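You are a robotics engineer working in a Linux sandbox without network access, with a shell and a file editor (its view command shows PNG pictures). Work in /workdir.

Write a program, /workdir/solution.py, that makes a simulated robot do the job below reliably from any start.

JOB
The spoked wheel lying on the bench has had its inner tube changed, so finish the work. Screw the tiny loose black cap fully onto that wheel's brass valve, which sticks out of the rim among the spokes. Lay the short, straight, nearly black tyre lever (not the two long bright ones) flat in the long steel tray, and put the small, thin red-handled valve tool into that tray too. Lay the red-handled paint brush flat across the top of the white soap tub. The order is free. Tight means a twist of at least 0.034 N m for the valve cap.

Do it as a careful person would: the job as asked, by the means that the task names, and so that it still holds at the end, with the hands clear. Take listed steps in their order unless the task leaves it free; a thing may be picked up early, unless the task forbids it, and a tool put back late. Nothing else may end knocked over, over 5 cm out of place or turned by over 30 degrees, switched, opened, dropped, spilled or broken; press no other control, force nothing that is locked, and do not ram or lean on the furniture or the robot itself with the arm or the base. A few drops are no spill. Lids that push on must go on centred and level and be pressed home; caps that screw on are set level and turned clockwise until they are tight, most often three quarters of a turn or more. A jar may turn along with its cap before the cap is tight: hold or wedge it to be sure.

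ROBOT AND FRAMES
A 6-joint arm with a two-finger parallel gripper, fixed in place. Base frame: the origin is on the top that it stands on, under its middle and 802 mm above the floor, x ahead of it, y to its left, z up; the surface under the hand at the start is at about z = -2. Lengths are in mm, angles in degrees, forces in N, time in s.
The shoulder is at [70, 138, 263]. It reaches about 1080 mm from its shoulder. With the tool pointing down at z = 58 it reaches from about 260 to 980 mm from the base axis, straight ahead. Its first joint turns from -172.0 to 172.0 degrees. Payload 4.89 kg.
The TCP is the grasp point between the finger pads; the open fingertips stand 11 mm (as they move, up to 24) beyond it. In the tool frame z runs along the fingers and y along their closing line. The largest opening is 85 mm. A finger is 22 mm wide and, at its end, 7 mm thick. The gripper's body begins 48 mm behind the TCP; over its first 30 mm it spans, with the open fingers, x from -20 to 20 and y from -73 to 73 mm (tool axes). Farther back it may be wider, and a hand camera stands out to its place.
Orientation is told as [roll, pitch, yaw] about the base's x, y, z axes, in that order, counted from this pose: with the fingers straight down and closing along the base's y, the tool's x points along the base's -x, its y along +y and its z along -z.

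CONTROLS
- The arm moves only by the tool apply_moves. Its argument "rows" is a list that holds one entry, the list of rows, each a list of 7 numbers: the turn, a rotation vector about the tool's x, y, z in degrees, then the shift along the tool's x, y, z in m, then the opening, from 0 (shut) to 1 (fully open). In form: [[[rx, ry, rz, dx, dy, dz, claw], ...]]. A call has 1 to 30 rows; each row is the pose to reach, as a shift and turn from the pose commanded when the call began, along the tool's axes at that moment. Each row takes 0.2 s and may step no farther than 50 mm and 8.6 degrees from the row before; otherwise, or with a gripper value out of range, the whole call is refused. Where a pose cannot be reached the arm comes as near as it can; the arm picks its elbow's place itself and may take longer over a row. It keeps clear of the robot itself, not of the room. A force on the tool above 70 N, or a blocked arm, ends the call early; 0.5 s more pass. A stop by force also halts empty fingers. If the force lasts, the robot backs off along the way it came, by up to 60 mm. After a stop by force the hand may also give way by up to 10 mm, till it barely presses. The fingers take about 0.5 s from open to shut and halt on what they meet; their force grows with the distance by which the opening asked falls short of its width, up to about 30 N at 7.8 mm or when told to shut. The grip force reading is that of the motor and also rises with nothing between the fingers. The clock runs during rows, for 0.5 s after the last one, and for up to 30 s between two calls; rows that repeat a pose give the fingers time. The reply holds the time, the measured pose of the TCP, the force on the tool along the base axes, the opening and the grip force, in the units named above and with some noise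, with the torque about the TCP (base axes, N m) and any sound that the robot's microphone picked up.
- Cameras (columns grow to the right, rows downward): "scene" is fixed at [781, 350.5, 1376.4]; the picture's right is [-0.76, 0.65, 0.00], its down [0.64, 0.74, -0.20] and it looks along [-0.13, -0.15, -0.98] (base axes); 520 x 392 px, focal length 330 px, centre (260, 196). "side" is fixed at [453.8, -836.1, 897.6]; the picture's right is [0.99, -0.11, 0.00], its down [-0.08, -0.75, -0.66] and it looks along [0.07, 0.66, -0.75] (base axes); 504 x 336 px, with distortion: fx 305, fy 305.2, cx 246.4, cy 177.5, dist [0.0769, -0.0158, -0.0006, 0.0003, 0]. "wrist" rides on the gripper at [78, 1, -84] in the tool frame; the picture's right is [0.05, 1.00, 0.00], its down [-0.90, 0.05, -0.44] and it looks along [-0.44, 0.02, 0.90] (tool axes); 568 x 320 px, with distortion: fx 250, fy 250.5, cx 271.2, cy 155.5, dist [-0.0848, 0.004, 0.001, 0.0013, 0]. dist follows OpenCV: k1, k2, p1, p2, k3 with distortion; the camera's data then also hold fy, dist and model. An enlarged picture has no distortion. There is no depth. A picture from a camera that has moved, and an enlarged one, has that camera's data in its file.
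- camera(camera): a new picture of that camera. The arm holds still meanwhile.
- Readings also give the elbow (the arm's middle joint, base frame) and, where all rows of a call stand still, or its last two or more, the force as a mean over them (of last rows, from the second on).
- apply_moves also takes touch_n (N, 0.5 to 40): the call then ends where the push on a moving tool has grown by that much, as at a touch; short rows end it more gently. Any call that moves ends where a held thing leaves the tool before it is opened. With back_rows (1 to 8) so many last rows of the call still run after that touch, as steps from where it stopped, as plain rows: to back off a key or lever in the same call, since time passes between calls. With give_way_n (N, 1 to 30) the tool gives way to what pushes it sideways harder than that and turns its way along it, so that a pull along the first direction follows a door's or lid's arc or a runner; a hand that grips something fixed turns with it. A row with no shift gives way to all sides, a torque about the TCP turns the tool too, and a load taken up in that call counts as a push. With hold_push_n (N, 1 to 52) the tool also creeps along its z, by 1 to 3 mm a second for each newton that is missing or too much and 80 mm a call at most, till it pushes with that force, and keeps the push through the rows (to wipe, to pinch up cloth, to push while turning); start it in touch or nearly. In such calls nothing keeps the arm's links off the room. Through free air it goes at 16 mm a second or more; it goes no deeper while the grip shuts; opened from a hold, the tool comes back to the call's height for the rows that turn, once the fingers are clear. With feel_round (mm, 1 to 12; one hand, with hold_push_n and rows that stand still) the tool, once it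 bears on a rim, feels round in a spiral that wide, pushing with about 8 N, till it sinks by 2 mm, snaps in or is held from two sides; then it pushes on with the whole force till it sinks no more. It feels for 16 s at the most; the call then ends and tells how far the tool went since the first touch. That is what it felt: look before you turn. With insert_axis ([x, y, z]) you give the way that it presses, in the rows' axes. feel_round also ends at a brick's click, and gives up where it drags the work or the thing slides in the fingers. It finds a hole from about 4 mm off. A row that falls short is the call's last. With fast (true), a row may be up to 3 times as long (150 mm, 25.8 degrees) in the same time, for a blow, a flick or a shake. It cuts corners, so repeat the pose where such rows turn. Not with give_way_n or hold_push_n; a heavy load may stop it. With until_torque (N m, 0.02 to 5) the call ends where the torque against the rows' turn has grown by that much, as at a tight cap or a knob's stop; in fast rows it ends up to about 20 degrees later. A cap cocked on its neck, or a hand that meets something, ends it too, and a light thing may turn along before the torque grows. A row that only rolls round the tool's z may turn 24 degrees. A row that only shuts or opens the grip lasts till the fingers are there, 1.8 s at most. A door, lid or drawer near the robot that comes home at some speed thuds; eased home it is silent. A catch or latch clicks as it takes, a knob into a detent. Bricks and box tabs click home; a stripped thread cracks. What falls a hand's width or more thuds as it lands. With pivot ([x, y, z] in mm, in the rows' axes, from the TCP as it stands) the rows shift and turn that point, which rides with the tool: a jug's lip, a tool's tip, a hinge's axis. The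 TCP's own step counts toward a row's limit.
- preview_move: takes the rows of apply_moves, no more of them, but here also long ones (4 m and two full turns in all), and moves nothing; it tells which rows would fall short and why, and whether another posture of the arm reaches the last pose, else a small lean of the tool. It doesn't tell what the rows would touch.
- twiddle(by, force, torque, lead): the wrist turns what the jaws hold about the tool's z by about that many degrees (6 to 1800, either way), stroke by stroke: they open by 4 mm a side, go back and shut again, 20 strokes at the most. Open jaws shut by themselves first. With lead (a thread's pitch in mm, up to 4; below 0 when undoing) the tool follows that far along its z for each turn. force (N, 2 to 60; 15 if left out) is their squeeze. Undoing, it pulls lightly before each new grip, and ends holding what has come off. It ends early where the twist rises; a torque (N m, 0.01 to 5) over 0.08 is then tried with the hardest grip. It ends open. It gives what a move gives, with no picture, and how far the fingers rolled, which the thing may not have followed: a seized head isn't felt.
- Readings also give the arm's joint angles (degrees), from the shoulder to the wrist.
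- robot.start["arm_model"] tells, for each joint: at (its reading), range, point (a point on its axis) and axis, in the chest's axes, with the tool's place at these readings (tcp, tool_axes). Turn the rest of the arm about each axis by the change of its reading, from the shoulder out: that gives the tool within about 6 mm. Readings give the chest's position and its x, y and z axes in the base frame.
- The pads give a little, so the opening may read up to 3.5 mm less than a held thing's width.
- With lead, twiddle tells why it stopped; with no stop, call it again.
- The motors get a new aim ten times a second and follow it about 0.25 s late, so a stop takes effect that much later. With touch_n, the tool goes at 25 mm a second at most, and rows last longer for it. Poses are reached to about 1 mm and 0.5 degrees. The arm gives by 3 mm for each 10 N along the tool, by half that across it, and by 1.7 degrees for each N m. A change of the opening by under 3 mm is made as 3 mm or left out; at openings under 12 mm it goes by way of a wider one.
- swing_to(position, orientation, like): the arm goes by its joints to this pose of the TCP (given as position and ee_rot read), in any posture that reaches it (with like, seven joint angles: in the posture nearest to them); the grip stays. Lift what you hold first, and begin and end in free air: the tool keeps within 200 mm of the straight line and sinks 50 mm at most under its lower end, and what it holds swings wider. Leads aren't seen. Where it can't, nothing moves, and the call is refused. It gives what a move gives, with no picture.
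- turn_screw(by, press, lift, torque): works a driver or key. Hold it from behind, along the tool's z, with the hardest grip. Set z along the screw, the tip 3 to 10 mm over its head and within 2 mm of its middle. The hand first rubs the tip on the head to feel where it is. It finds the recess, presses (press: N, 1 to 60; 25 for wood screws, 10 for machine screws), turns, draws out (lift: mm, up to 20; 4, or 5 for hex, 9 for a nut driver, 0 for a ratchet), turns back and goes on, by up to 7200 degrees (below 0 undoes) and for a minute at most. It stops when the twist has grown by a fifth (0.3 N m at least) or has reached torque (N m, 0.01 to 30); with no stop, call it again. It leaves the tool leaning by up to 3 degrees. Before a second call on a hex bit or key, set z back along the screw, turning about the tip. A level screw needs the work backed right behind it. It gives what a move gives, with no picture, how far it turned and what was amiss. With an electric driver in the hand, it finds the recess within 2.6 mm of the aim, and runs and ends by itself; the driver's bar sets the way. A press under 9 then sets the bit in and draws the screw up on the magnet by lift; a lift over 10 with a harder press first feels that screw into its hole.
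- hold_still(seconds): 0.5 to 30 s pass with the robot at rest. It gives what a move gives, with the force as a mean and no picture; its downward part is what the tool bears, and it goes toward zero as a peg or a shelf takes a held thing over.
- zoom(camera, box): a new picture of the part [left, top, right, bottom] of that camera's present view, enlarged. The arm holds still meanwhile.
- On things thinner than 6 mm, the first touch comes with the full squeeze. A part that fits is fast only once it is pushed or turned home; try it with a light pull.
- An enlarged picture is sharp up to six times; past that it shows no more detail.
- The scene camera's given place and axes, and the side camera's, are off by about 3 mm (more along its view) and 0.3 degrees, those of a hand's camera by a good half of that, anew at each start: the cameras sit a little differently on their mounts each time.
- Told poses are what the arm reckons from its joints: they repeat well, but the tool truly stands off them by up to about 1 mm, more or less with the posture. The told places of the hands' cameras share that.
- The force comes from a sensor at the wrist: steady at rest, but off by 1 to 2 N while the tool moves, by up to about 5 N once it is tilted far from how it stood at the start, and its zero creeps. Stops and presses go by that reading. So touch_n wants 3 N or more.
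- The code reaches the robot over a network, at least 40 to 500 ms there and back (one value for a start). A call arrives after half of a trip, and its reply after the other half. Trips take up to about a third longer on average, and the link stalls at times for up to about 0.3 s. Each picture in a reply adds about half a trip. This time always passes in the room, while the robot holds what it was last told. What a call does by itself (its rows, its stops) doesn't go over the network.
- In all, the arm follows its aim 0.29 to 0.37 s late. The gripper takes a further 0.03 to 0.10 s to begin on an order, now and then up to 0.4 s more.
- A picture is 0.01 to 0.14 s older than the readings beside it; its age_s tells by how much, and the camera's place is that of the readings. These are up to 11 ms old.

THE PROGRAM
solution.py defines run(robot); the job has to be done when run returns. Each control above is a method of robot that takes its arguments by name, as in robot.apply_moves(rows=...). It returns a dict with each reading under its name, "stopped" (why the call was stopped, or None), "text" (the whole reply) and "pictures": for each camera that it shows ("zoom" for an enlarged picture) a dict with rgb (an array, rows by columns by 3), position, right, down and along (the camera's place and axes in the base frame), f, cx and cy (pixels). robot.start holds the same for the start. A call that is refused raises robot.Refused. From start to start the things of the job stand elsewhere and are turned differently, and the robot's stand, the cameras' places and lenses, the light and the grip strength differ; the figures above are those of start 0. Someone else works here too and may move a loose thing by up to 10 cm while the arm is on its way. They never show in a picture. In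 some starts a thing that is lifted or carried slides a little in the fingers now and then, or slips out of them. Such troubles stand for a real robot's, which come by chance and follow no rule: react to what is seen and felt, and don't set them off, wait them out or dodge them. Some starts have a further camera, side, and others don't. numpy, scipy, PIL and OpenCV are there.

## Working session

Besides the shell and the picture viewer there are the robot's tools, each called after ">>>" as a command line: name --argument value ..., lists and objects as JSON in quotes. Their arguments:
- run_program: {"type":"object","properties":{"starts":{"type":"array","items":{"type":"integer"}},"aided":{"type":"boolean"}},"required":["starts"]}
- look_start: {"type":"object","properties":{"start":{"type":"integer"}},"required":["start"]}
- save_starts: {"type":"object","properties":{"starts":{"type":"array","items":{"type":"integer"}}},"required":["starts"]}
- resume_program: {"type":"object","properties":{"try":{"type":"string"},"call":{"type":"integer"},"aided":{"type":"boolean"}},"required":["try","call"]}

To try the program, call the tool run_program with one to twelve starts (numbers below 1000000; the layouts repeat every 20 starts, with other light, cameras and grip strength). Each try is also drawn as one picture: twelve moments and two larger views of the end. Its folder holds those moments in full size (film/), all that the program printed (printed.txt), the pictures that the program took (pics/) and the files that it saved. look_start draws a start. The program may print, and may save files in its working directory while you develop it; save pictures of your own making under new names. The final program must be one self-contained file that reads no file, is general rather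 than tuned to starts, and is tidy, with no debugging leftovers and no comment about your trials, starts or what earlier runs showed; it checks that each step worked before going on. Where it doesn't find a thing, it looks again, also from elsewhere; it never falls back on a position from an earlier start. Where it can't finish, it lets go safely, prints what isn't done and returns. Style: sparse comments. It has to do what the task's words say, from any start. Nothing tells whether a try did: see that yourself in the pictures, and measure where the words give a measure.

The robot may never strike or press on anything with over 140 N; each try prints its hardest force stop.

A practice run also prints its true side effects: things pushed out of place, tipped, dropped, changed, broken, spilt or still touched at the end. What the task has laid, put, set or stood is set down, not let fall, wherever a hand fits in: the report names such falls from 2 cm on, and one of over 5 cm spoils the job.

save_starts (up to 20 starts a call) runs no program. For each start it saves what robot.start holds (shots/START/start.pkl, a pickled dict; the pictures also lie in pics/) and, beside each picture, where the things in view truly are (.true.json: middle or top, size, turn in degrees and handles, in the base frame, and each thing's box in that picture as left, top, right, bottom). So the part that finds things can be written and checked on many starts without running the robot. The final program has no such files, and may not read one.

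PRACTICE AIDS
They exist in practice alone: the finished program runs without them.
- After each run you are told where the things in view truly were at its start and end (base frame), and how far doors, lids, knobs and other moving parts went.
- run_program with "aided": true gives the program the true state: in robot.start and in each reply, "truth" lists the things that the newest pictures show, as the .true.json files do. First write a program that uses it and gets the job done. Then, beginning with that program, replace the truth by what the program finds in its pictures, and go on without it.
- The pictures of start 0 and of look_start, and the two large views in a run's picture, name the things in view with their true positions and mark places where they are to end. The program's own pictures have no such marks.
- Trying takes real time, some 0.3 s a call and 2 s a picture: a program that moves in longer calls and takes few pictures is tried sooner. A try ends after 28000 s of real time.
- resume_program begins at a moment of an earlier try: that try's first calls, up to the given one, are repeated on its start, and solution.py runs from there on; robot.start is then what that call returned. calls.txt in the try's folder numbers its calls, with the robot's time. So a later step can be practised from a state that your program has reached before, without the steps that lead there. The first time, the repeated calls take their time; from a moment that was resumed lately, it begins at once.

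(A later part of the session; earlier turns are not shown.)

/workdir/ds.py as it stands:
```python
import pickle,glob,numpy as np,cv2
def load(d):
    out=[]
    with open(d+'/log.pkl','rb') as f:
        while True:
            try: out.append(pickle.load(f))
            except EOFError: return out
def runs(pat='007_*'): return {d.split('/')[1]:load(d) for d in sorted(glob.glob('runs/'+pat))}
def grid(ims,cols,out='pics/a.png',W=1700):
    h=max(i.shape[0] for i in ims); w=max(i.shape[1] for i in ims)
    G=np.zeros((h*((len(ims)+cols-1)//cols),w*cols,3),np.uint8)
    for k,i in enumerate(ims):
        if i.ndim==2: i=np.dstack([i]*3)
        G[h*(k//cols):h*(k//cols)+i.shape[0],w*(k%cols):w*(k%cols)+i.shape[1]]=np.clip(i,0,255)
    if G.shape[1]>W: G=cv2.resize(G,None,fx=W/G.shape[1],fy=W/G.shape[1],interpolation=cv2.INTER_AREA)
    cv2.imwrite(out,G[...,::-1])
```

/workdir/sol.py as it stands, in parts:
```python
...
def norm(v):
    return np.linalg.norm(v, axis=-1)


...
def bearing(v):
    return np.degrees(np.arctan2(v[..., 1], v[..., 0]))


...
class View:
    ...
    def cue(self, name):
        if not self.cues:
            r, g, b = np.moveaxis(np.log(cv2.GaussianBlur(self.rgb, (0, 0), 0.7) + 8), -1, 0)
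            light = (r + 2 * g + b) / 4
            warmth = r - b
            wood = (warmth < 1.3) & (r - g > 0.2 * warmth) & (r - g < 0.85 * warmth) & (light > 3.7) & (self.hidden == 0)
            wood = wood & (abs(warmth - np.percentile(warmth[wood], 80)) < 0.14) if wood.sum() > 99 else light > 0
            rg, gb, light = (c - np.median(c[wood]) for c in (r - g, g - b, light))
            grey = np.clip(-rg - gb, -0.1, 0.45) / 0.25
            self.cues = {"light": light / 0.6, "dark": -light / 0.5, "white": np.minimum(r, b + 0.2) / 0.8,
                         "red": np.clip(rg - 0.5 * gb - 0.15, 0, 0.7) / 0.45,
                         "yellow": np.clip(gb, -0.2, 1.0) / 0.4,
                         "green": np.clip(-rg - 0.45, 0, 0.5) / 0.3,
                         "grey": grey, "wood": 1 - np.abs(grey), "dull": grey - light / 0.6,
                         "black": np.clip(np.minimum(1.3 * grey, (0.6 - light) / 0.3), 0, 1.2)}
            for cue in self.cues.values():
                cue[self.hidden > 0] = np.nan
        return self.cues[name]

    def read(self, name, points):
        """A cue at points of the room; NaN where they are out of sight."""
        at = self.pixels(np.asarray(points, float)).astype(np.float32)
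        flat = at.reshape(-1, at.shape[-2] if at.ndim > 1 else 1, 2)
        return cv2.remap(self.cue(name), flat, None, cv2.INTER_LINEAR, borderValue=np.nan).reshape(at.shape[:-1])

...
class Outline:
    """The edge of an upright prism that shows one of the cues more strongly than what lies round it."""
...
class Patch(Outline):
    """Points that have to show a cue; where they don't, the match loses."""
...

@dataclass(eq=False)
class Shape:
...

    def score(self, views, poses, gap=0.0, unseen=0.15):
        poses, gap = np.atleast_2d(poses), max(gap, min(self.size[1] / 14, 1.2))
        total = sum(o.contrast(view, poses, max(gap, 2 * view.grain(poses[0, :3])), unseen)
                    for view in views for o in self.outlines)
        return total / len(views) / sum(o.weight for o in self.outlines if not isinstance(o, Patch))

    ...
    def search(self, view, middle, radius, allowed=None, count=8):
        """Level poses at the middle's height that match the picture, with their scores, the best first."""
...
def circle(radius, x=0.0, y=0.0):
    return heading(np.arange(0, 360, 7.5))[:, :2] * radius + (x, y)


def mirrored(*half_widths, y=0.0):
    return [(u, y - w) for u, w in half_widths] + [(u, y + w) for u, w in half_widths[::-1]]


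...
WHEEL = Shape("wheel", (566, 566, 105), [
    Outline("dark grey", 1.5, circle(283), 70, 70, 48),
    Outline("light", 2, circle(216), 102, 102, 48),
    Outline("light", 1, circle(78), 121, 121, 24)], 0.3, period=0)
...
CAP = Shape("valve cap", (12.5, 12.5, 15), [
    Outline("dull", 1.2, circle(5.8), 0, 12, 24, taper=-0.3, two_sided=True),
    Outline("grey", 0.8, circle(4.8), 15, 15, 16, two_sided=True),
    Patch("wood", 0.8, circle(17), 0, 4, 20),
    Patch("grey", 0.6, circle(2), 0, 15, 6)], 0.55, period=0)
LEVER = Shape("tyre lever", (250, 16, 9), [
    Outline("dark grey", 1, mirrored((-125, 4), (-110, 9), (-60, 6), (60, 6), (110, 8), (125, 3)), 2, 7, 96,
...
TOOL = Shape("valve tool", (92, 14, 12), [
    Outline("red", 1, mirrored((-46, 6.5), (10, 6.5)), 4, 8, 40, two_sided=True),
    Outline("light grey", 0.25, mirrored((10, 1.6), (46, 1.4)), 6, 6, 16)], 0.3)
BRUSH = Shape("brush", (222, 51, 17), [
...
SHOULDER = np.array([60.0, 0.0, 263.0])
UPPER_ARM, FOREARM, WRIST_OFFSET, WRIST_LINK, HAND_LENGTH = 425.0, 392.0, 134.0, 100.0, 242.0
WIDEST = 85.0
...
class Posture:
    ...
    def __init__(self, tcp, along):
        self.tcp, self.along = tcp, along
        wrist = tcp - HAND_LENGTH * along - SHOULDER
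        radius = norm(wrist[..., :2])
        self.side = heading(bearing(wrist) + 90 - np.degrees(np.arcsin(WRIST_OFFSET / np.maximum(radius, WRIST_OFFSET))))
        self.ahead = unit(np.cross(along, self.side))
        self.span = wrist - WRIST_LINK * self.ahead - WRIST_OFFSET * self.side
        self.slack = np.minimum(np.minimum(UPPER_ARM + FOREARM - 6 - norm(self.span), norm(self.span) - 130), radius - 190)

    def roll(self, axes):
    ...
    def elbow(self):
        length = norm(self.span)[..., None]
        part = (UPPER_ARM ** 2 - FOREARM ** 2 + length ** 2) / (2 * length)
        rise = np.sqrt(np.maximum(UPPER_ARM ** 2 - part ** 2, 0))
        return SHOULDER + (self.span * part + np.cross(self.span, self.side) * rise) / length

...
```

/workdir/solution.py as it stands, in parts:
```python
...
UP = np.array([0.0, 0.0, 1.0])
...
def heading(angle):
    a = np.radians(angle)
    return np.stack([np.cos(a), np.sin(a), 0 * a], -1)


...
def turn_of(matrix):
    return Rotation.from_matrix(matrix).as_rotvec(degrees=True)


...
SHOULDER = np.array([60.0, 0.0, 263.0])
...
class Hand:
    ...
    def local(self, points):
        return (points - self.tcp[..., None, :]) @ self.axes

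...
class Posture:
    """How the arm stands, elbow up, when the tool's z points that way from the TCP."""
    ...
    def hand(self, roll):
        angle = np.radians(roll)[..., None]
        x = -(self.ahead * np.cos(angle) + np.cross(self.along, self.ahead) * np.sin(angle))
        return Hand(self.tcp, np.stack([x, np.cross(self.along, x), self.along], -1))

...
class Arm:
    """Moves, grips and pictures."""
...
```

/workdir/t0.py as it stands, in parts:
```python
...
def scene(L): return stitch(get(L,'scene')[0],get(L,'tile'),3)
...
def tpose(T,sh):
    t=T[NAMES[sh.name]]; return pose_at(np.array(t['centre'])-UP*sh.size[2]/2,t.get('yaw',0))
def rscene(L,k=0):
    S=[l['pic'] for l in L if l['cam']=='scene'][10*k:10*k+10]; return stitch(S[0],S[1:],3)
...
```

```bash
cd /workdir && ls runs/008_start2 runs/008_start2/film | head -40; ls runs; python -c "
import json
t=json.load(open('shots/2/pics/000_scene.true.json'))
for x in (t if isinstance(t,list) else t['things']): print({k:v for k,v in x.items() if k not in('box',)})
" 2>&1 | cut -c1-200 | head -70
```

```text
runs/008_start2:
calls.txt
film
film.png
log.pkl
log.txt
pics
printed.txt
solution.py

runs/008_start2/film:
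00_0s.png
01_19s.png
02_44s.png
03_68s.png
04_95s.png
05_125s.png
06_165s.png
07_214s.png
08_276s.png
09_345s.png
10_426s.png
11_510s.png
002_start0
003_start0
004_start0
005_start0
006_start0
007_start21
007_start22
007_start23
007_start24
007_start26
007_start27
007_start28
007_start31
007_start33
007_start35
007_start37
007_start38
008_start2
{'name': 'worn tyre lever', 'centre': [614.0, -6.0, 109.0], 'size': [250.0, 18.0, 10.0], 'yaw': 45.0, 'tilt': 4, 'foot_top_z': [96.0, 121.0]}
{'name': 'steel tray', 'top': [1043.0, 123.0, 0.0], 'size': [414.0, 119.0], 'yaw': 55.0}
{'name': 'rear wheel', 'centre': [473.0, -148.0, 68.0], 'size': [566.0, 566.0, 123.0], 'yaw': 45.0, 'tilt': 0, 'foot_top_z': [7.0, 130.0]}
{'name': 'red valve tool', 'centre': [865.0, -125.0, 2.0], 'size': [92.0, 14.0, 12.0], 'yaw': -7.0, 'tilt': 0, 'foot_top_z': [-4.0, 8.0]}
{'name': 'long steel tray', 'centre': [1043.0, 123.0, 21.0], 'size': [420.0, 125.0, 50.0], 'yaw': 55.0, 'tilt': 0, 'foot_top_z': [-4.0, 46.0]}
{'name': 'soap brush', 'centre': [872.0, 438.0, 4.0], 'size': [220.0, 51.0, 17.0], 'yaw': -128.0, 'tilt': 0, 'foot_top_z': [-4.0, 12.0], 'handles': [[911.0, 489.0, 3.0]]}
{'name': 'tyre soap tub', 'centre': [307.0, 187.0, 13.0], 'size': [100.0, 100.0, 35.0], 'yaw': 54.0, 'tilt': 0, 'foot_top_z': [-4.0, 31.0]}
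{'name': 'third length of the rear tyre bead', 'centre': [427.0, 79.0, 92.0], 'moves': 'turns', 'axis': [-0.98, -0.2, 0.0], 'pivot': [423.0, 97.0, 97.0], 'now': -0.0, 'shut_open': [0.0, 85.0]}
{'name': 'second length of the rear tyre bead', 'centre': [517.0, 80.0, 92.0], 'moves': 'turns', 'axis': [-0.98, 0.19, 0.0], 'pivot': [521.0, 97.0, 97.0], 'now': -0.0, 'shut_open': [0.0, 85.0]}
{'name': 'fourth length of the rear tyre bead', 'centre': [343.0, 44.0, 92.0], 'moves': 'turns', 'axis': [-0.83, -0.56, 0.0], 'pivot': [333.0, 59.0, 97.0], 'now': -0.0, 'shut_open': [0.0, 85.0]}
{'name': 'sprocket nut', 'centre': [473.0, -109.0, 121.0], 'size': [16.0, 14.0, 8.0], 'yaw': 45.0, 'tilt': 0, 'foot_top_z': [117.0, 125.0]}
{'name': 'first length of the rear tyre bead', 'centre': [601.0, 46.0, 92.0], 'moves': 'turns', 'axis': [-0.83, 0.55, 0.0], 'pivot': [611.0, 60.0, 97.0], 'now': -0.0, 'shut_open': [0.0, 85.0]}
{'name': 'fifth length of the rear tyre bead', 'centre': [279.0, -20.0, 92.0], 'moves': 'turns', 'axis': [-0.55, -0.83, 0.0], 'pivot': [264.0, -11.0, 97.0], 'now': -0.0, 'shut_open': [0.0, 85.0]}
{'name': 'sprocket nut', 'centre': [434.0, -149.0, 121.0], 'size': [16.0, 14.0, 8.0], 'yaw': 45.0, 'tilt': 0, 'foot_top_z': [117.0, 125.0]}
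{'name': 'rear sprocket', 'centre': [473.0, -148.0, 114.0], 'size': [162.0, 162.0, 6.0], 'yaw': 45.0, 'tilt': 0, 'foot_top_z': [111.0, 117.0]}
{'name': 'sprocket nut', 'centre': [512.0, -148.0, 121.0], 'size': [16.0, 14.0, 8.0], 'yaw': 45.0, 'tilt': 0, 'foot_top_z': [117.0, 125.0]}
```

```bash
cd /workdir && cat > s1.py <<'E'
from t0 import *
L=load('runs/008_start2')
v=rscene(L)
cv2.imwrite('pics/a.png',v.rgb[...,::-1])
E
python s1.py; cat v4.py v7.py p1.py
```

```text
from t0 import *
R=runs(); O={}
for k,L in R.items():
    T=L[-1][2]; s=scene(L)
    for sh in (WHEEL,CAP,LEVER,BRUSH,TUB,TRAY,WRENCH):
        if sh is LEVER: f=sh.search(s,w[:3]+UP*108,330,lambda p:norm((p-w[:3])[...,:2])<250)
        elif sh in (CAP,TOOL): f=sh.search(s,w[:3],600,lambda p:norm((p-w[:3])[...,:2])>270)
        else: f=sh.search(s,np.array([550,100,-5.]),750)
        if sh is WHEEL: w=f[0][1]
        t=tpose(T,sh); ok=norm(f[0][1][:2]-t[:2])<25 and abs(wrap(f[0][1][3]-t[3],sh.period or 1))<8
        O.setdefault(sh.name,[]).append('%.2f/%.2f%s'%(f[0][0],f[1][0],'' if ok else '!'))
    for tag,sh in (('tray',TRAY),('tub',TUB),('brush',BRUSH)):
      for i,l in enumerate([l for l in L if l[0]==tag]):
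        v=View(l[1]); v.eye=v.eye+l[4]@[1,1.6,.3]; t=tpose(T,sh); a,p=sh.search(v,t[:3],130,count=3)[0]; d=to_thing(t,p[:3])
        O.setdefault('w'+tag+str(i),[]).append('%.2f(%.0f %.0f %.1f)'%(a,d[0],d[1],wrap(p[3]-t[3],sh.period)))
for n,o in O.items(): print(n.ljust(13),*o)
from t0 import *
import time,sys
R=runs(); ims=[]
for k,L in R.items():
    T=L[-1][2]; zb=T['long steel tray']['foot_top_z'][0]; out=[]
    for tag,sh,rad in (('valve_mid',VALVE,25),('valve',VALVE,12),('cap_far',CAP,120),('cap_mid',CAP,60),('cap',CAP,25)):
        t=tpose(T,sh); 
        if sh is VALVE: t[2]+=3
        o=tag
        for pic in get(L,tag):
            v=View(pic); f=sh.search(v,t[:3],rad,count=4)+[(0,t)]*2
            o+=' %.2f/%.2f%s'%(f[0][0],f[1][0],'' if norm(f[0][1][:2]-t[:2])<8 else '!!')
        out.append(o)
    print(k[-2:],' | '.join(out))
from t0 import *
import json,time,sys
R=runs()
def layout(k):
    th={}
    for f in glob.glob(f'shots/{k}/pics/*.true.json'):
        for t in json.load(open(f))['things']: th[t['name']]=t
    zb=th['long steel tray']['foot_top_z'][0]
    for d in glob.glob('truth/%d.json'%k): th=json.load(open(d)); zb=th['long steel tray']['foot_top_z'][0]
    if '007_start%d'%(k+20) in R: th=R['007_start%d'%(k+20)][0][2]; zb=th['long steel tray']['foot_top_z'][0]; th={**R['007_start%d'%(k+20)][-1][2],**th}
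    room=Room(); room.bench=zb
    for sh in (WHEEL,CAP,LEVER,TOOL,BRUSH,TUB,TRAY,WRENCH):
        if NAMES[sh.name] in th:
            p=tpose(th,sh)
            if sh is LEVER: p[4]=-3.5
            else: p[2]=zb
            room.poses[sh]=p
    return room
if __name__=='__main__':
  for k in range(int(sys.argv[1]),20,2):
    room=layout(k); o='%2d '%k
    for sh in (LEVER,CAP,TOOL,BRUSH):
        if sh not in room.poses or (sh is BRUSH and TUB not in room.poses): continue
        t0=time.time()
        try: g,w=plan_grip(room,sh)
        except Trouble as e: o+='| FAIL '+sh.name; continue
        h=g.on(room.poses[sh]); z=g.axes[:,2]
        o+='| %s u%.0f p%.0f r%.0f q%.0f c%.0f s%.0f'%(sh.name[-4:],(g.tcp+z*23)[0],np.degrees(np.arcsin(z[0])),np.degrees(np.arcsin(z[1])),roll_of(h),min(99,room.clearance(h,hand_balls(w+17),sh)),min(99,posture_of(h).slack))
        if sh is CAP: del room.poses[sh]; continue
        c,_,spot=plan_laying(room,sh,g[None],np.zeros(1),w); h=g.on(spot); d=room.poses[TUB if sh is BRUSH else TRAY]
        o+=' >%s y%.0f q%.0f c%.0f s%.0f '%(to_thing(d,spot[:3]).round().astype(int).tolist() if sh is not BRUSH else '',wrap(spot[3]-d[3]),roll_of(h),room.clearance(h,hand_balls(w+7)[8:],sh),min(99,posture_of(h).slack))
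        room.poses[sh]=spot
    print(o,'%.1fs'%(time.time()-t0))[ WARN:0@0.364] global loadsave.cpp:1063 imwrite_ Unsupported depth image for selected encoder is fallbacked to CV_8U.
```

View /workdir/pics/a.png

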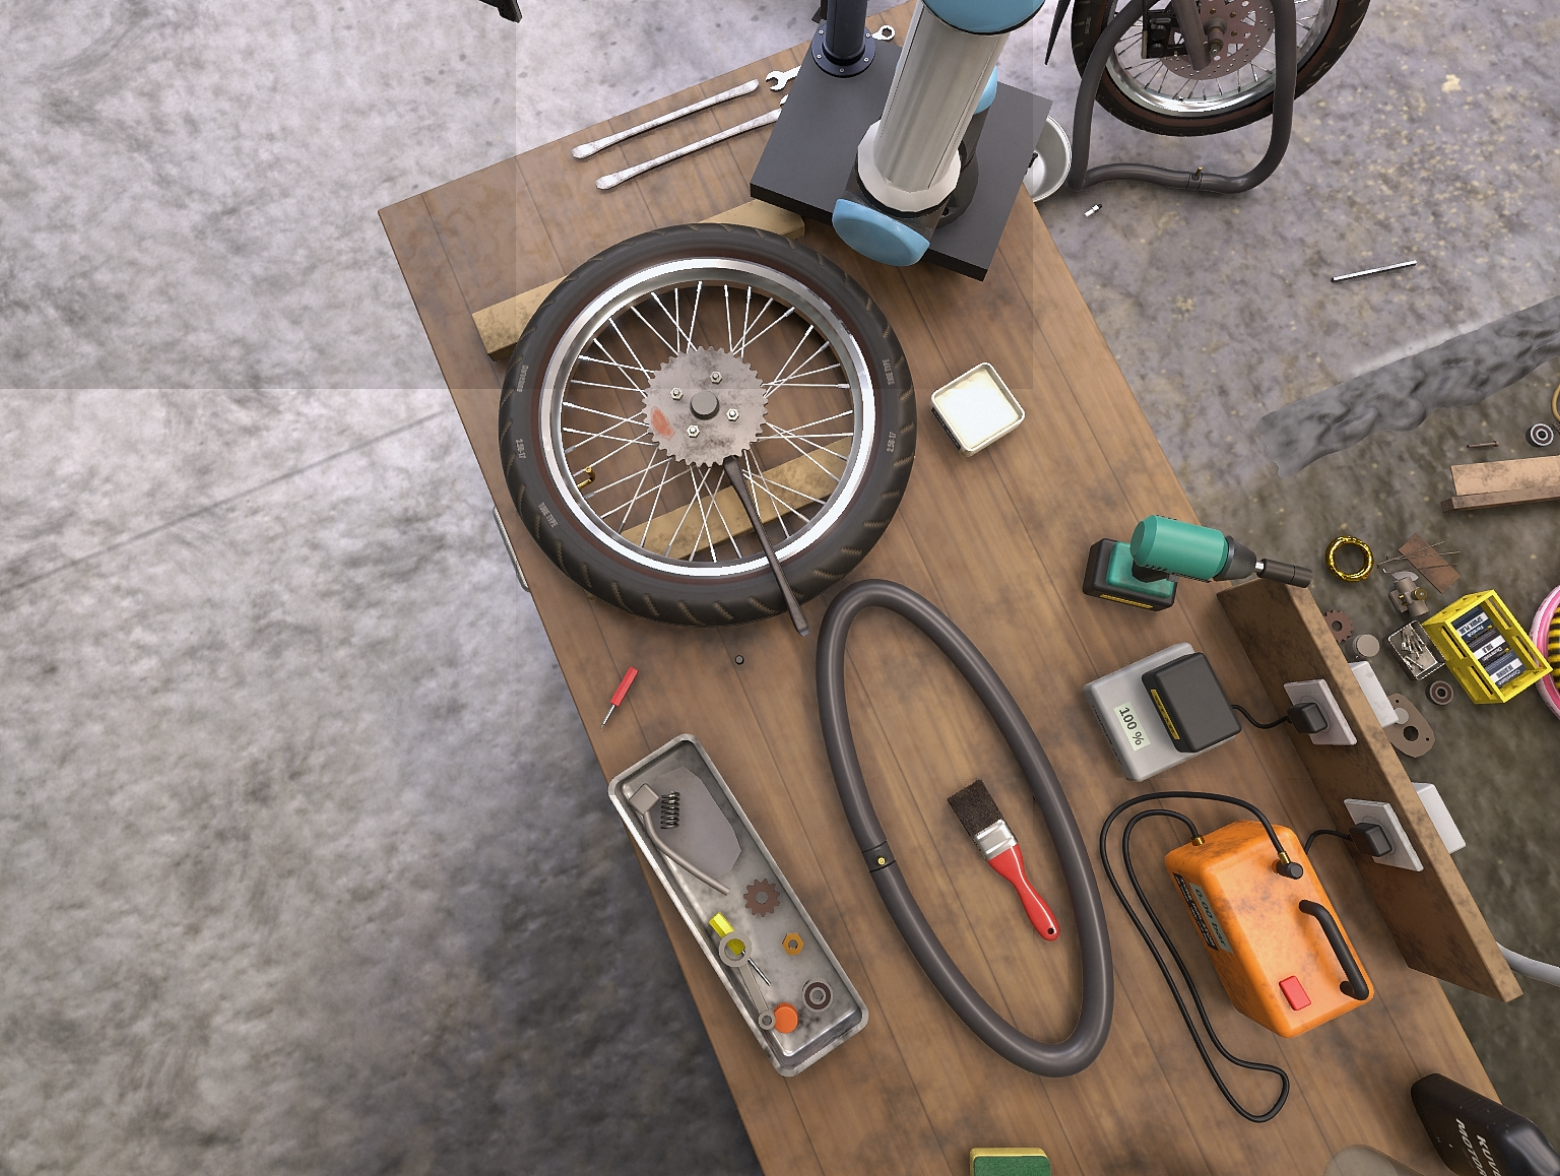

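```bash
cd /workdir && grep -n "held up" -B3 runs/008_start2/log.txt | cut -c1-220 | head -30; grep -n -i "short" runs/008_start2/calls.txt | head; head -5 runs/008_start2/calls.txt; cat runs/008_start2/printed.txt | head -30; grep -rn "fall short" runs/00[2-6]*/printed.txt | head -5 | cut -c1-600
```

```text
101-    #58 pic 26
102-  sight (valve cap, .) -> None
103-    #59 apply_m 4  [631.8, 553.7, 103.7] [-3.1, 0.5, -176.1] F [-2.5, 19.1, 29.3] o 85.7  
104:!! examine the arm was held up
105:!! locate the arm was held up
106:!! take the arm was held up
107:!! fit_cap the arm was held up
--
115-    #63 pic 27
116-  sight (valve cap, .) -> None
117-    #64 apply_m 4  [631.6, 552.9, 103.3] [-3.3, 0.4, -175.9] F [-2.9, 17.6, 27.9] o 85.7  
118:!! examine the arm was held up
119:!! locate the arm was held up
120:!! take the arm was held up
121:!! fit_cap the arm was held up
--
129-    #68 pic 28
130-  sight (valve cap, .) -> None
131-    #69 apply_m 4  [631.8, 552.1, 103.4] [-3.3, 0.3, -176.1] F [-2.5, 17.4, 28.3] o 85.7  
132:!! examine the arm was held up
133:!! locate the arm was held up
134:!! take the arm was held up
135:!! fit_cap the arm was held up
--
143-    #73 pic 29
144-  sight (valve cap, .) -> None
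145-    #74 apply_m 4  [631.8, 552.5, 103.6] [-3.1, 0.3, -175.9] F [-3.1, 17.6, 27.5] o 85.7  
146:!! examine the arm was held up
147:!! locate the arm was held up
148:!! take the arm was held up
1 5.2 s apply_moves
2 5.3 s camera
3 5.3 s zoom
4 5.4 s zoom
5 5.5 s zoom
Trouble: the arm was held up.
Trouble: the arm was held up.
Trouble: the arm was held up.
Trouble: the arm was held up.
Trouble: the arm was held up.
Trouble: the brush found no rest at the soap tub.
Trouble: the brush slipped out of the fingers.
Trouble: the arm was held up.
runs/003_start0/printed.txt:10:150 0 {'stopped': None, 'text': 'would fall short: row 1 (row 1: joint 3 at its end (1 is at the shoulder); short by 177.0 mm and 8.0 degrees; no clear posture reaches the last pose from here)', 'would fall short': 'row 1 (row 1: joint 3 at its end (1 is at the shoulder); short by 177.0 mm and 8.0 degrees; no clear posture reaches the last pose from here)', 'truth': [{'name': 'worn tyre lever', 'centre': [595.0, -49.0, 111.0], 'size': [250.0, 18.0, 10.0], 'yaw': 44.0, 'tilt': 4, 'foot_top_z': [98.0, 123.0]}, {'name': 'steel tray', 'top': [1118.0, 190.0, 2.0], 'si
runs/003_start0/printed.txt:11:150 -10 {'stopped': None, 'text': 'would fall short: row 1 (row 1: joint 3 at its end (1 is at the shoulder); short by 163.0 mm and 10.0 degrees; no clear posture reaches the last pose from here)', 'would fall short': 'row 1 (row 1: joint 3 at its end (1 is at the shoulder); short by 163.0 mm and 10.0 degrees; no clear posture reaches the last pose from here)', 'truth': [{'name': 'worn tyre lever', 'centre': [595.0, -49.0, 111.0], 'size': [250.0, 18.0, 10.0], 'yaw': 44.0, 'tilt': 4, 'foot_top_z': [98.0, 123.0]}, {'name': 'steel tray', 'top': [1118.0, 190.0, 2.0],
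runs/003_start0/printed.txt:12:150 -20 {'stopped': None, 'text': 'would fall short: row 1 (row 1: joint 3 at its end (1 is at the shoulder); short by 141.0 mm and 14.0 degrees; no clear posture reaches the last pose from here)', 'would fall short': 'row 1 (row 1: joint 3 at its end (1 is at the shoulder); short by 141.0 mm and 14.0 degrees; no clear posture reaches the last pose from here)', 'truth': [{'name': 'worn tyre lever', 'centre': [595.0, -49.0, 111.0], 'size': [250.0, 18.0, 10.0], 'yaw': 44.0, 'tilt': 4, 'foot_top_z': [98.0, 123.0]}, {'name': 'steel tray', 'top': [1118.0, 190.0, 2.0],
runs/003_start0/printed.txt:13:150 -30 {'stopped': None, 'text': 'would fall short: row 1 (row 1: joint 3 at its end (1 is at the shoulder); short by 95.0 mm and 14.0 degrees; no clear posture reaches the last pose from here)', 'would fall short': 'row 1 (row 1: joint 3 at its end (1 is at the shoulder); short by 95.0 mm and 14.0 degrees; no clear posture reaches the last pose from here)', 'truth': [{'name': 'worn tyre lever', 'centre': [595.0, -49.0, 111.0], 'size': [250.0, 18.0, 10.0], 'yaw': 44.0, 'tilt': 4, 'foot_top_z': [98.0, 123.0]}, {'name': 'steel tray', 'top': [1118.0, 190.0, 2.0], '
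runs/003_start0/printed.txt:14:150 -45 {'stopped': None, 'text': 'would fall short: row 1 (row 1: joint 3 at its end (1 is at the shoulder); short by 10.0 mm and 2.0 degrees; no clear posture reaches the last pose from here)', 'would fall short': 'row 1 (row 1: joint 3 at its end (1 is at the shoulder); short by 10.0 mm and 2.0 degrees; no clear posture reaches the last pose from here)', 'truth': [{'name': 'worn tyre lever', 'centre': [595.0, -49.0, 111.0], 'size': [250.0, 18.0, 10.0], 'yaw': 44.0, 'tilt': 4, 'foot_top_z': [98.0, 123.0]}, {'name': 'steel tray', 'top': [1118.0, 190.0, 2.0], 'si
```

```bash
cd /workdir && cat src/[a-e]_*.py > solution.py && cat >> solution.py <<'E'
def run(robot):
    arm=Arm(robot); f=open('log.txt','w')
    for z in (60,150,250,350):
      for lean in (0,-20):
        for roll in (-150,-90,-45,0,45,90,150):
            hs=[]
            for r in range(440,160,-10):
                hs.append(Posture(SHOULDER*(1,1,0)+heading(60)*r+UP*z, -UP*np.cos(np.radians(lean))+heading(60)*np.sin(np.radians(lean))).hand(np.float64(roll)))
            rows=[[*turn_of(arm.aim.axes.T @ h.axes), *arm.aim.local(h.tcp)[0] / 1000, 1] for h in hs]
            try: r=robot.preview_move(rows=[np.array(rows).tolist()]); print(z,lean,roll,r['text'],file=f)
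            except robot.Refused as e: print(z,lean,roll,'REF',e,file=f)
E
```

```text
(no output)
```

>>> run_program --starts '[2]' --aided true

```text
start 2: the program ran to its end; ended at 4 s after 56 calls; force stops 0; side effects: none; picture: runs/009_start2/film.png
truly, at the start (base frame, mm): worn tyre lever middle [614.0, -6.0, 109.0], turned 45.0 degrees; steel tray top [1043.0, 123.0, 0.0], turned 55.0 degrees; rear wheel middle [473.0, -148.0, 68.0], turned 45.0 degrees; red valve tool middle [865.0, -125.0, 2.0], turned -7.0 degrees; long steel tray middle [1043.0, 123.0, 21.0], turned 55.0 degrees; soap brush middle [872.0, 438.0, 4.0], turned -128.0 degrees; tyre soap tub middle [307.0, 187.0, 13.0], turned 54.0 degrees; third length of the rear tyre bead middle [427.0, 79.0, 92.0], turned to -0.0 degrees (shut 0.0, open 85.0); second length of the rear tyre bead middle [517.0, 80.0, 92.0], turned to -0.0 degrees (shut 0.0, open 85.0); fourth length of the rear tyre bead middle [343.0, 44.0, 92.0], turned to -0.0 degrees (shut 0.0, open 85.0); sprocket nut middle [473.0, -109.0, 121.0], turned 45.0 degrees; first length of the rear tyre bead middle [601.0, 46.0, 92.0], turned to -0.0 degrees (shut 0.0, open 85.0); fifth length of the rear tyre bead middle [279.0, -20.0, 92.0], turned to -0.0 degrees (shut 0.0, open 85.0); sprocket nut middle [434.0, -149.0, 121.0], turned 45.0 degrees; rear sprocket middle [473.0, -148.0, 114.0], turned 45.0 degrees; sprocket nut middle [512.0, -148.0, 121.0], turned 45.0 degrees
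truly, at the end (base frame, mm): worn tyre lever middle [614.0, -6.0, 109.0], turned 45.0 degrees; steel tray top [1043.0, 123.0, 0.0], turned 55.0 degrees; rear wheel middle [473.0, -148.0, 68.0], turned 45.0 degrees; red valve tool middle [865.0, -125.0, 2.0], turned -7.0 degrees; long steel tray middle [1043.0, 123.0, 21.0], turned 55.0 degrees; soap brush middle [872.0, 438.0, 4.0], turned -128.0 degrees; tyre soap tub middle [307.0, 187.0, 13.0], turned 54.0 degrees; third length of the rear tyre bead middle [427.0, 79.0, 92.0], turned to -0.0 degrees (shut 0.0, open 85.0); second length of the rear tyre bead middle [517.0, 80.0, 92.0], turned to -0.0 degrees (shut 0.0, open 85.0); fourth length of the rear tyre bead middle [343.0, 44.0, 92.0], turned to -0.0 degrees (shut 0.0, open 85.0); sprocket nut middle [473.0, -109.0, 121.0], turned 45.0 degrees; first length of the rear tyre bead middle [601.0, 46.0, 92.0], turned to -0.0 degrees (shut 0.0, open 85.0); fifth length of the rear tyre bead middle [279.0, -20.0, 92.0], turned to -0.0 degrees (shut 0.0, open 85.0); sprocket nut middle [434.0, -149.0, 121.0], turned 45.0 degrees; rear sprocket middle [473.0, -148.0, 114.0], turned 45.0 degrees; sprocket nut middle [512.0, -148.0, 121.0], turned 45.0 degrees
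truly, parts that move: third length of the rear tyre bead turns from 0 (shut) to 85 (open) degrees: -0 at the start, -0 to -0 on the way, -0 at the end; second length of the rear tyre bead turns from 0 (shut) to 85 (open) degrees: -0 at the start, -0 to -0 on the way, -0 at the end; fourth length of the rear tyre bead turns from 0 (shut) to 85 (open) degrees: -0 at the start, -0 to -0 on the way, -0 at the end; first length of the rear tyre bead turns from 0 (shut) to 85 (open) degrees: -0 at the start, -0 to -0 on the way, -0 at the end; fifth length of the rear tyre bead turns from 0 (shut) to 85 (open) degrees: -0 at the start, -0 to -0 on the way, -0 at the end
```

```bash
cd /workdir && sed -E 's/rows? ([0-9]+)(, [0-9]+)*/r\1/; s/; (no clear|another).*//; s/would fall short: //' runs/009_start2/log.txt | cut -c1-130
```

```text
60 0 -150 r1 (row 1: joint 6 at its end (1 is at the shoulder); short by 70.0 mm and 27.0 degrees
60 0 -90 r18 (row 18: the arm would meet the robot's body; short by 6.0 mm and 1.0 degrees
60 0 -45 r18 (row 18: the arm would meet the robot's body; short by 6.0 mm and 1.0 degrees
60 0 0 r18 (row 18: the arm would meet the robot's body; short by 6.0 mm and 1.0 degrees
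60 0 45 r18 (row 18: the arm would meet the robot's body; short by 6.0 mm and 1.0 degrees
60 0 90 r18 (row 18: the arm would meet the robot's body; short by 6.0 mm and 1.0 degrees
60 0 150 r18 (row 18: the arm would meet the robot's body; short by 6.0 mm and 1.0 degrees
60 -20 -150 r1 (row 1: joint 6 at its end (1 is at the shoulder); short by 79.0 mm and 30.0 degrees
60 -20 -90 r27 (row 27: the arm would meet the robot's body; short by 12.0 mm and 1.0 degrees
60 -20 -45 r27 (row 27: the arm would meet the robot's body; short by 11.0 mm and 1.0 degrees
60 -20 0 r27 (row 27: the arm would meet the robot's body; short by 11.0 mm and 1.0 degrees
60 -20 45 r25 (row 25: the arm would meet the robot's body; short by 10.0 mm and 1.0 degrees
60 -20 90 r27 (row 27: the arm would meet the robot's body; short by 12.0 mm and 1.0 degrees
60 -20 150 r27 (row 27: the arm would meet the robot's body; short by 11.0 mm and 1.0 degrees
150 0 -150 r1 (row 1: joint 6 at its end (1 is at the shoulder); short by 62.0 mm and 27.0 degrees
150 0 -90 r23 (row 23: the arm would meet the robot's body; short by 9.0 mm and 2.0 degrees
150 0 -45 r23 (row 23: the arm would meet the robot's body; short by 9.0 mm and 2.0 degrees
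150 0 0 r23 (row 23: the arm would meet the robot's body; short by 10.0 mm and 2.0 degrees
150 0 45 r23 (row 23: the arm would meet the robot's body; short by 9.0 mm and 2.0 degrees
150 0 90 r23 (row 23: the arm would meet the robot's body; short by 9.0 mm and 2.0 degrees
150 0 150 r23 (row 23: the arm would meet the robot's body; short by 9.0 mm and 2.0 degrees
150 -20 -150 r1 (row 1: joint 6 at its end (1 is at the shoulder); short by 70.0 mm and 30.0 degrees
150 -20 -90 every row is in reach
150 -20 -45 every row is in reach
150 -20 0 r28 (row 28: the arm would meet the robot's body; short by 4.0 mm and 0.0 degrees
150 -20 45 every row is in reach
150 -20 90 every row is in reach
150 -20 150 every row is in reach
250 0 -150 r1 (row 1: joint 6 at its end (1 is at the shoulder); short by 56.0 mm and 27.0 degrees
250 0 -90 r13 (row 13: the arm would meet the robot's body; short by 11.0 mm and 1.0 degrees
250 0 -45 r13 (row 13: the arm would meet the robot's body; short by 11.0 mm and 1.0 degrees
250 0 0 r13 (row 13: the arm would meet the robot's body; short by 11.0 mm and 1.0 degrees
250 0 45 r13 (row 13: the arm would meet the robot's body; short by 11.0 mm and 1.0 degrees
250 0 90 r13 (row 13: the arm would meet the robot's body; short by 11.0 mm and 1.0 degrees
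250 0 150 r13 (row 13: the arm would meet the robot's body; short by 11.0 mm and 1.0 degrees
250 -20 -150 r1 (row 1: joint 6 at its end (1 is at the shoulder); short by 63.0 mm and 30.0 degrees
250 -20 -90 r21 (row 21: the arm would meet the robot's body; short by 11.0 mm and 1.0 degrees
250 -20 -45 r21 (row 21: the arm would meet the robot's body; short by 11.0 mm and 1.0 degrees
250 -20 0 r21 (row 21: the arm would meet the robot's body; short by 11.0 mm and 1.0 degrees
250 -20 45 r21 (row 21: the arm would meet the robot's body; short by 11.0 mm and 1.0 degrees
250 -20 90 r21 (row 21: the arm would meet the robot's body; short by 11.0 mm and 1.0 degrees
250 -20 150 r21 (row 21: the arm would meet the robot's body; short by 11.0 mm and 1.0 degrees
350 0 -150 r1 (row 1: joint 6 at its end (1 is at the shoulder); short by 54.0 mm and 27.0 degrees
350 0 -90 r9 (row 9: the arm would meet the robot's body; short by 10.0 mm and 1.0 degrees
350 0 -45 r9 (row 9: the arm would meet the robot's body; short by 10.0 mm and 1.0 degrees
350 0 0 r9 (row 9: the arm would meet the robot's body; short by 10.0 mm and 1.0 degrees
350 0 45 r9 (row 9: the arm would meet the robot's body; short by 10.0 mm and 1.0 degrees
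350 0 90 r9 (row 9: the arm would meet the robot's body; short by 10.0 mm and 1.0 degrees
350 0 150 r9 (row 9: the arm would meet the robot's body; short by 10.0 mm and 1.0 degrees
350 -20 -150 r1 (row 1: joint 6 at its end (1 is at the shoulder); short by 61.0 mm and 30.0 degrees
350 -20 -90 r17 (row 17: the arm would meet the robot's body; short by 5.0 mm and 0.0 degrees
350 -20 -45 r17 (row 17: the arm would meet the robot's body; short by 5.0 mm and 0.0 degrees
350 -20 0 r17 (row 17: the arm would meet the robot's body; short by 5.0 mm and 0.0 degrees
350 -20 45 r17 (row 17: the arm would meet the robot's body; short by 5.0 mm and 0.0 degrees
350 -20 90 r17 (row 17: the arm would meet the robot's body; short by 5.0 mm and 0.0 degrees
350 -20 150 r17 (row 17: the arm would meet the robot's body; short by 5.0 mm and 0.0 degrees
```

```bash
cd /workdir && cat > s1.py <<'E'
from t0 import *
for b,z,lean,r in ((60,60,0,276),(60,60,-20,191),(60,150,0,229),(60,150,-20,174),(60,250,0,331),(60,250,-20,251),(60,350,0,370),(60,350,-20,285),(62.4,190,0,293)):
    p=Posture(SHOULDER*(1,1,0)+heading(b)*r+UP*z, -UP*np.cos(np.radians(lean))+heading(b)*np.sin(np.radians(lean)))
    e=p.elbow(); fw=np.cross(p.side,UP)
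    print(z,lean,r,'elbow',e,'span',norm(p.span).round(),'q2',np.degrees(np.arctan2((e-SHOULDER)@fw,(e-SHOULDER)[2])).round(1),'q1',bearing(fw).round(),'wrist',SHOULDER+p.span, 'mast',norm(e[:2]-(-75,-185)).round())
import pickle
print(pickle.load(open('shots/0/start.pkl','rb'))['arm_model'])
E
python s1.py
```

```text
60 0 276 elbow [107.3  28.3 684.4] span 147.0 q2 7.5 q1 31.0 wrist [181.2  72.7 302. ] mast 281.0
60 -20 191 elbow [ 72.2   7.3 687.8] span 153.0 q2 1.9 q1 31.0 wrist [183.3  73.2 317.7] mast 242.0
150 0 229 elbow [-154.7  -96.4  616.9] span 155.0 q2 -33.6 q1 24.0 wrist [138.2  35.1 392. ] mast 119.0
150 -20 174 elbow [-106.   -90.3  643.7] span 190.0 q2 -26.4 q1 29.0 wrist [168.5  59.  407.1] mast 100.0
250 0 331 elbow [-62.4 -89.3 660.1] span 306.0 q2 -20.9 q1 36.0 wrist [223.7 119.5 492. ] mast 97.0
250 -20 251 elbow [-61.5 -89.3 660.3] span 324.0 q2 -20.8 q1 36.0 wrist [229.8 124.9 509. ] mast 97.0
350 0 370 elbow [-49.5 -87.9 664.1] span 410.0 q2 -19.3 q1 39.0 wrist [250.9 153.3 592. ] mast 100.0
350 -20 285 elbow [-49.7 -87.6 664.1] span 426.0 q2 -19.3 q1 39.0 wrist [253.6 154.7 609.5] mast 101.0
190 0 293 elbow [-71.5 -92.7 656.4] span 233.0 q2 -22.2 q1 35.0 wrist [191.2  92.5 432. ] mast 92.0
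{'at': [-4.32, -10.22, 0.0, 106.41, 96.19, 90.01, -4.33], 'range': [[-170.0, 170.0], [-95.0, 112.0], [0.0, 0.0], [2.0, 164.0], [-66.0, 273.0], [-170.0, 170.0], [-175.0, 175.0]], 'point': [[60.0, 0.0, 0.0], [70.4, 137.6, 0.0], [70.4, 137.6, 0.0], [-14.6, 12.7, 418.3], [374.0, -16.7, 376.0], [383.5, 110.0, 376.0], [483.2, 102.4, 276.0]], 'axis': [[0.0, 0.0, 1.0], [0.0753, 0.9972, 0.0], [0.0, 0.0, 0.0], [0.0753, 0.9972, 0.0], [-0.0753, -0.9972, 0.0], [-0.9972, 0.0753, 0.0], [0.0, -0.0003, -1.0]], 'slides': [False, False, False, False, False, False, False], 'tcp': [483.2, 102.4, 134.0], 'tool_axes': [[-1.0, -0.0002, 0.0], [-0.0002, 1.0, -0.0003], [0.0, -0.0003, -1.0]]}
```

View /workdir/runs/008_start2/film/10_426s.png

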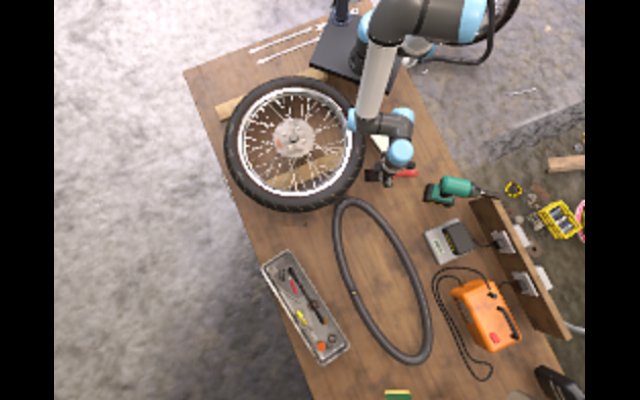

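```bash
cd /workdir
cat > s1.py <<'E'
from t0 import *
L=load('runs/005_start0')
print(type(L[0]),len(L))
L=L[0] if len(L)==1 else L
for i,l in enumerate(L): print(i,l[0],l[1]['rgb'].shape,round(l[1]['f']),l[3],l[-1])
grid([cv2.resize(l[1]['rgb'],(480,270)) for l in L if l[1]['f']>600],4)
E
python s1.py
```

```text
<class 'list'> 1
0 full (320, 568, 3) 250 [ 578.2 -300.4  159.8] 43.2
1 valve (319, 568, 3) 1470 [ 578.2 -300.4  159.8] 43.2
2 full (320, 568, 3) 250 [ 578.5 -300.6  160.2] 43.2
3 valve (319, 568, 3) 1472 [ 578.5 -300.6  160.2] 43.2
4 full (320, 568, 3) 250 [ 578.5 -300.8  159.8] 43.2
5 valve (319, 568, 3) 1472 [ 578.5 -300.8  159.8] 43.2
6 full (320, 568, 3) 250 [734.2 -30.1  52.8] 30.1
7 cap (319, 568, 3) 1470 [734.2 -30.1  52.8] 30.1
8 full (320, 568, 3) 250 [734.  -29.9  26.5] 30.1
9 cap (319, 568, 3) 1156 [734.  -29.9  26.5] 30.1
10 full (320, 568, 3) 250 [734.  -29.9  26. ] 11.5
11 held (319, 568, 3) 1459 [734.  -29.9  26. ] 11.5
12 full (320, 568, 3) 250 [734.4 -29.9 188.2] 11.5
13 held (319, 568, 3) 1459 [734.4 -29.9 188.2] 11.5
14 full (320, 568, 3) 250 [ 578.4 -301.1  149.8] 12.2
15 held (319, 568, 3) 1465 [ 578.4 -301.1  149.8] 12.2
16 full (320, 568, 3) 250 [ 577.5 -301.3  135.8] 12.2
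17 on (319, 568, 3) 1465 [ 577.5 -301.3  135.8] 12.2
18 full (320, 568, 3) 250 [ 578.2 -300.7  132.6] 18.2
19 on (319, 568, 3) 1467 [ 578.2 -300.7  132.6] 18.2
20 full (320, 568, 3) 250 [ 578.3 -300.6  132.5] 18.2
21 on (319, 568, 3) 1462 [ 578.3 -300.6  132.5] 18.2
```

View /workdir/pics/a.png

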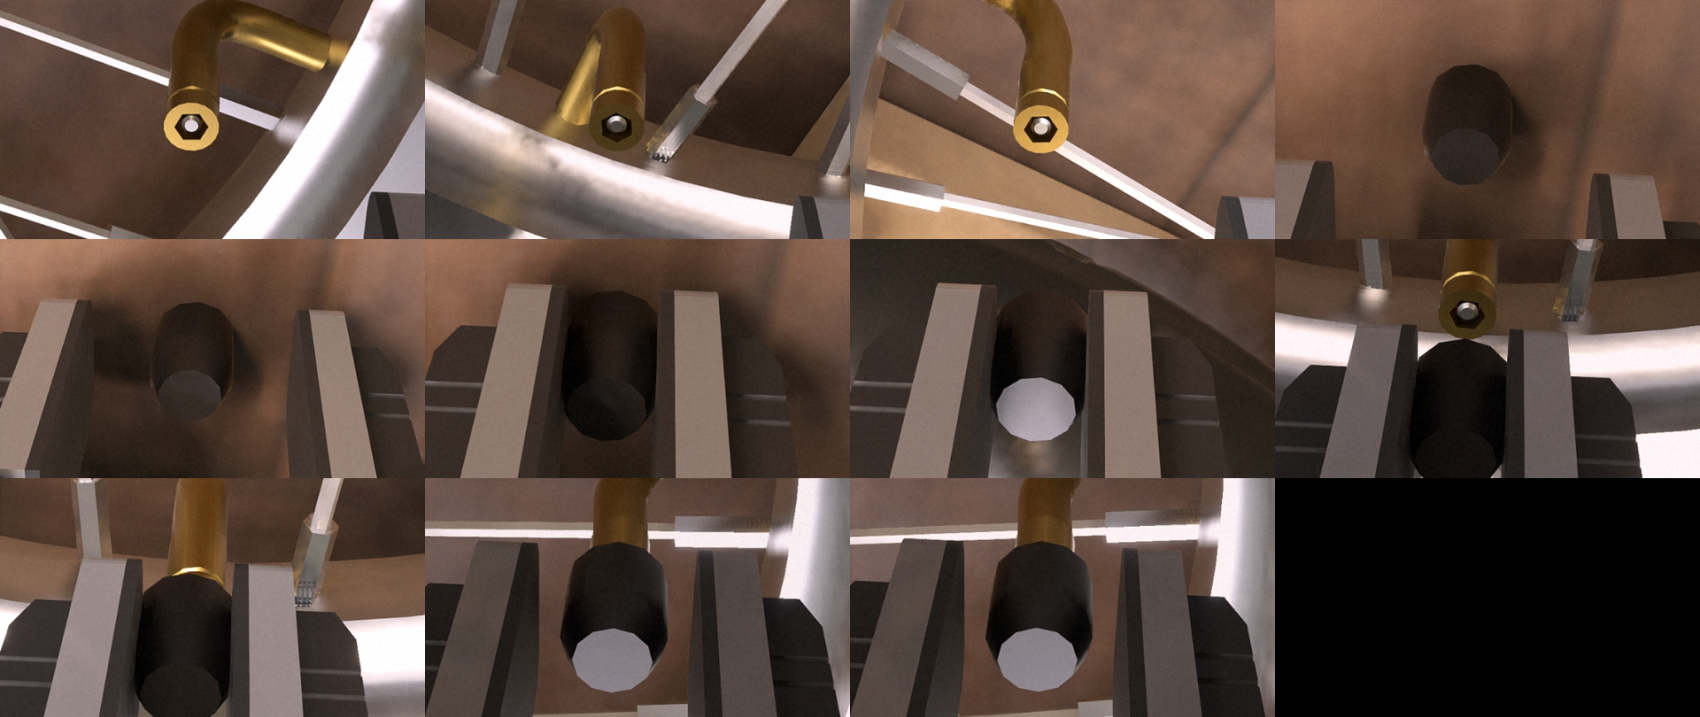

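```bash
cd /workdir && cat > ed.py <<'E'
def rep(f,a,b,n=1):
    import glob
    f=glob.glob('src/%s_*.py'%f)[0] if len(f)==1 else f
    s=open(f).read(); assert s.count(a)==n,(f,s.count(a),a[:60]); open(f,'w').write(s.replace(a,b))
def span(f,a,b,new):
    import glob
    f=glob.glob('src/%s_*.py'%f)[0] if len(f)==1 else f
    s=open(f).read(); assert s.count(a)==1,(f,s.count(a),a); i=s.index(a); j=s.index(b,i+1) if b else len(s); open(f,'w').write(s[:i]+new+s[j:])
E
cat > e1.py <<'E'
from ed import *
rep('b','''"grey": grey, "wood"''','''"unred": 1 - np.clip(rg - 0.5 * gb - 0.15, 0, 0.7) / 0.45,
                         "grey": grey, "wood"''')
rep('c','''@dataclass(eq=False)''','''class Moat(Patch):
    """A ring round the thing; where a cable or bar that shows the cue runs through it, the match loses."""

    def contrast(self, view, poses, gap, unseen):
        ring = np.nan_to_num(view.read(self.cues[0], poses[:, None, :3] + self.points + UP * self.high))
        excess = ring - np.percentile(ring, 30, axis=1, keepdims=True)
        return -self.weight * np.clip(np.minimum(excess, excess[:, self.opposite]).max(1) - 0.3, 0, 1)

    def maps(self, view, grid):
        return [np.zeros(grid.shape[:2], np.float32)] * 12


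@dataclass(eq=False)''')
rep('c','''    Patch("wood", 0.8, circle(17), 0, 4, 20),
''','''    Patch("wood", 0.8, circle(17), 0, 4, 20),
    Moat("dull", 1.5, circle(14), 0, 7, 24, two_sided=True),
''')
rep('c','''    Outline("light grey", 0.25, mirrored((10, 1.6), (46, 1.4)), 6, 6, 16)], 0.3)''','''    Outline("light grey", 0.25, mirrored((10, 1.6), (46, 1.4)), 6, 6, 16),
    Patch("unred", 2, mirrored((-58, 12), (22, 12)), 0, 6, 32)], 0.3)''')
rep('c','''    def score(self, views, poses, gap=0.0, unseen=0.15):
''','''    def score(self, views, poses, gap=0.0, unseen=None):
        unseen = 0.8 * self.least_score if unseen is None else unseen
''')
rep('d','''UPPER_ARM, FOREARM''','''MAST = np.array([-75.0, -185.0, 0.0])
UPPER_ARM, FOREARM''')
rep('d','''        self.slack = np.minimum(np.minimum(UPPER_ARM + FOREARM - 6 - norm(self.span), norm(self.span) - 130), radius - 190)
''','''        from_mast = [norm((self.elbow() + self.side * y - MAST)[..., :2]) - 108 for y in (0, 70, 140)]
        self.slack = np.min([UPPER_ARM + FOREARM - 6 - norm(self.span), norm(self.span) - 162, radius - 190, *from_mast], 0)
''')
E
python e1.py; cat > v4.py <<'E'
from t0 import *
import sys
R=runs(); O={}
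S={k:(scene(L),L[-1][2]) for k,L in R.items()}
for k,(s,T) in list(S.items())+[('2',(rscene(load('runs/008_start2')),None))]:
    w=WHEEL.search(s,np.array([550,100,-5.]),750)[0][1]
    for sh in (CAP,TOOL):
        f=sh.search(s,np.array([550,100,-5.]),700,lambda p:(norm((p-w[:3])[...,:2])>240)&(abs(norm(p)-720)<440),count=16)
        t=tpose(T,sh) if T else f[0][1]
        ok=[norm(p[:2]-t[:2])<40 for a,p in f]
        O.setdefault(sh.name,[]).append('%s:%.2f/%.2f'%(k[-2:],max([a for (a,p),o in zip(f,ok) if o]+[0]),max([a for (a,p),o in zip(f,ok) if not o]+[0])))
for n,o in O.items(): print(n.ljust(13),*o)
E
time python v4.py; python v7.py | sed 's/.*cap_far//'
```

```text
valve cap     21:0.78/0.51 22:0.94/0.66 23:0.79/0.39 24:0.97/0.69 26:0.93/0.41 27:0.96/0.58 28:0.89/0.63 31:0.81/0.50 33:0.91/0.54 35:0.94/0.44 37:0.90/0.23 38:0.89/0.56 2:0.79/0.47
valve tool    21:0.93/0.31 22:0.95/0.27 23:0.95/0.81 24:0.94/0.46 26:0.93/0.26 27:0.86/0.16 28:0.73/0.22 31:0.91/0.19 33:0.91/0.19 35:0.15/0.27 37:0.97/0.19 38:0.89/0.33 2:0.93/0.43
 0.90/0.46 | cap_mid 0.80/0.01 | cap 0.75/0.00 0.80/0.03
 0.97/0.22 | cap_mid 0.90/-0.13 | cap 0.90/0.08 0.89/0.05
 0.93/0.40 | cap_mid 0.83/0.01 | cap 0.80/0.05 0.86/0.02
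 0.95/0.05 | cap_mid 0.86/0.08 | cap 0.92/0.05 0.94/0.00
 0.93/0.06 | cap_mid 0.87/0.02 | cap 0.85/0.00 0.89/0.00
 0.96/0.45 | cap_mid 0.86/0.14 | cap 0.80/0.00 0.93/0.00
 0.94/0.38 | cap_mid 0.82/0.07 | cap 0.75/0.00 0.79/0.00
 0.93/0.00 | cap_mid 0.89/0.03 | cap 0.88/0.00 0.90/0.00
 0.89/0.31 | cap_mid 0.86/0.03 | cap 0.88/0.00 0.88/0.00
 0.94/0.45 | cap_mid 0.90/0.23 | cap 0.87/0.00 0.87/0.00
 0.94/0.23 | cap_mid 0.81/0.02 | cap 0.80/0.00 0.90/0.02
 0.92/0.02 | cap_mid 0.83/-0.02 | cap 0.76/-0.00 0.89/0.00
real	0m23.992s
user	0m22.174s
sys	0m2.662s
```

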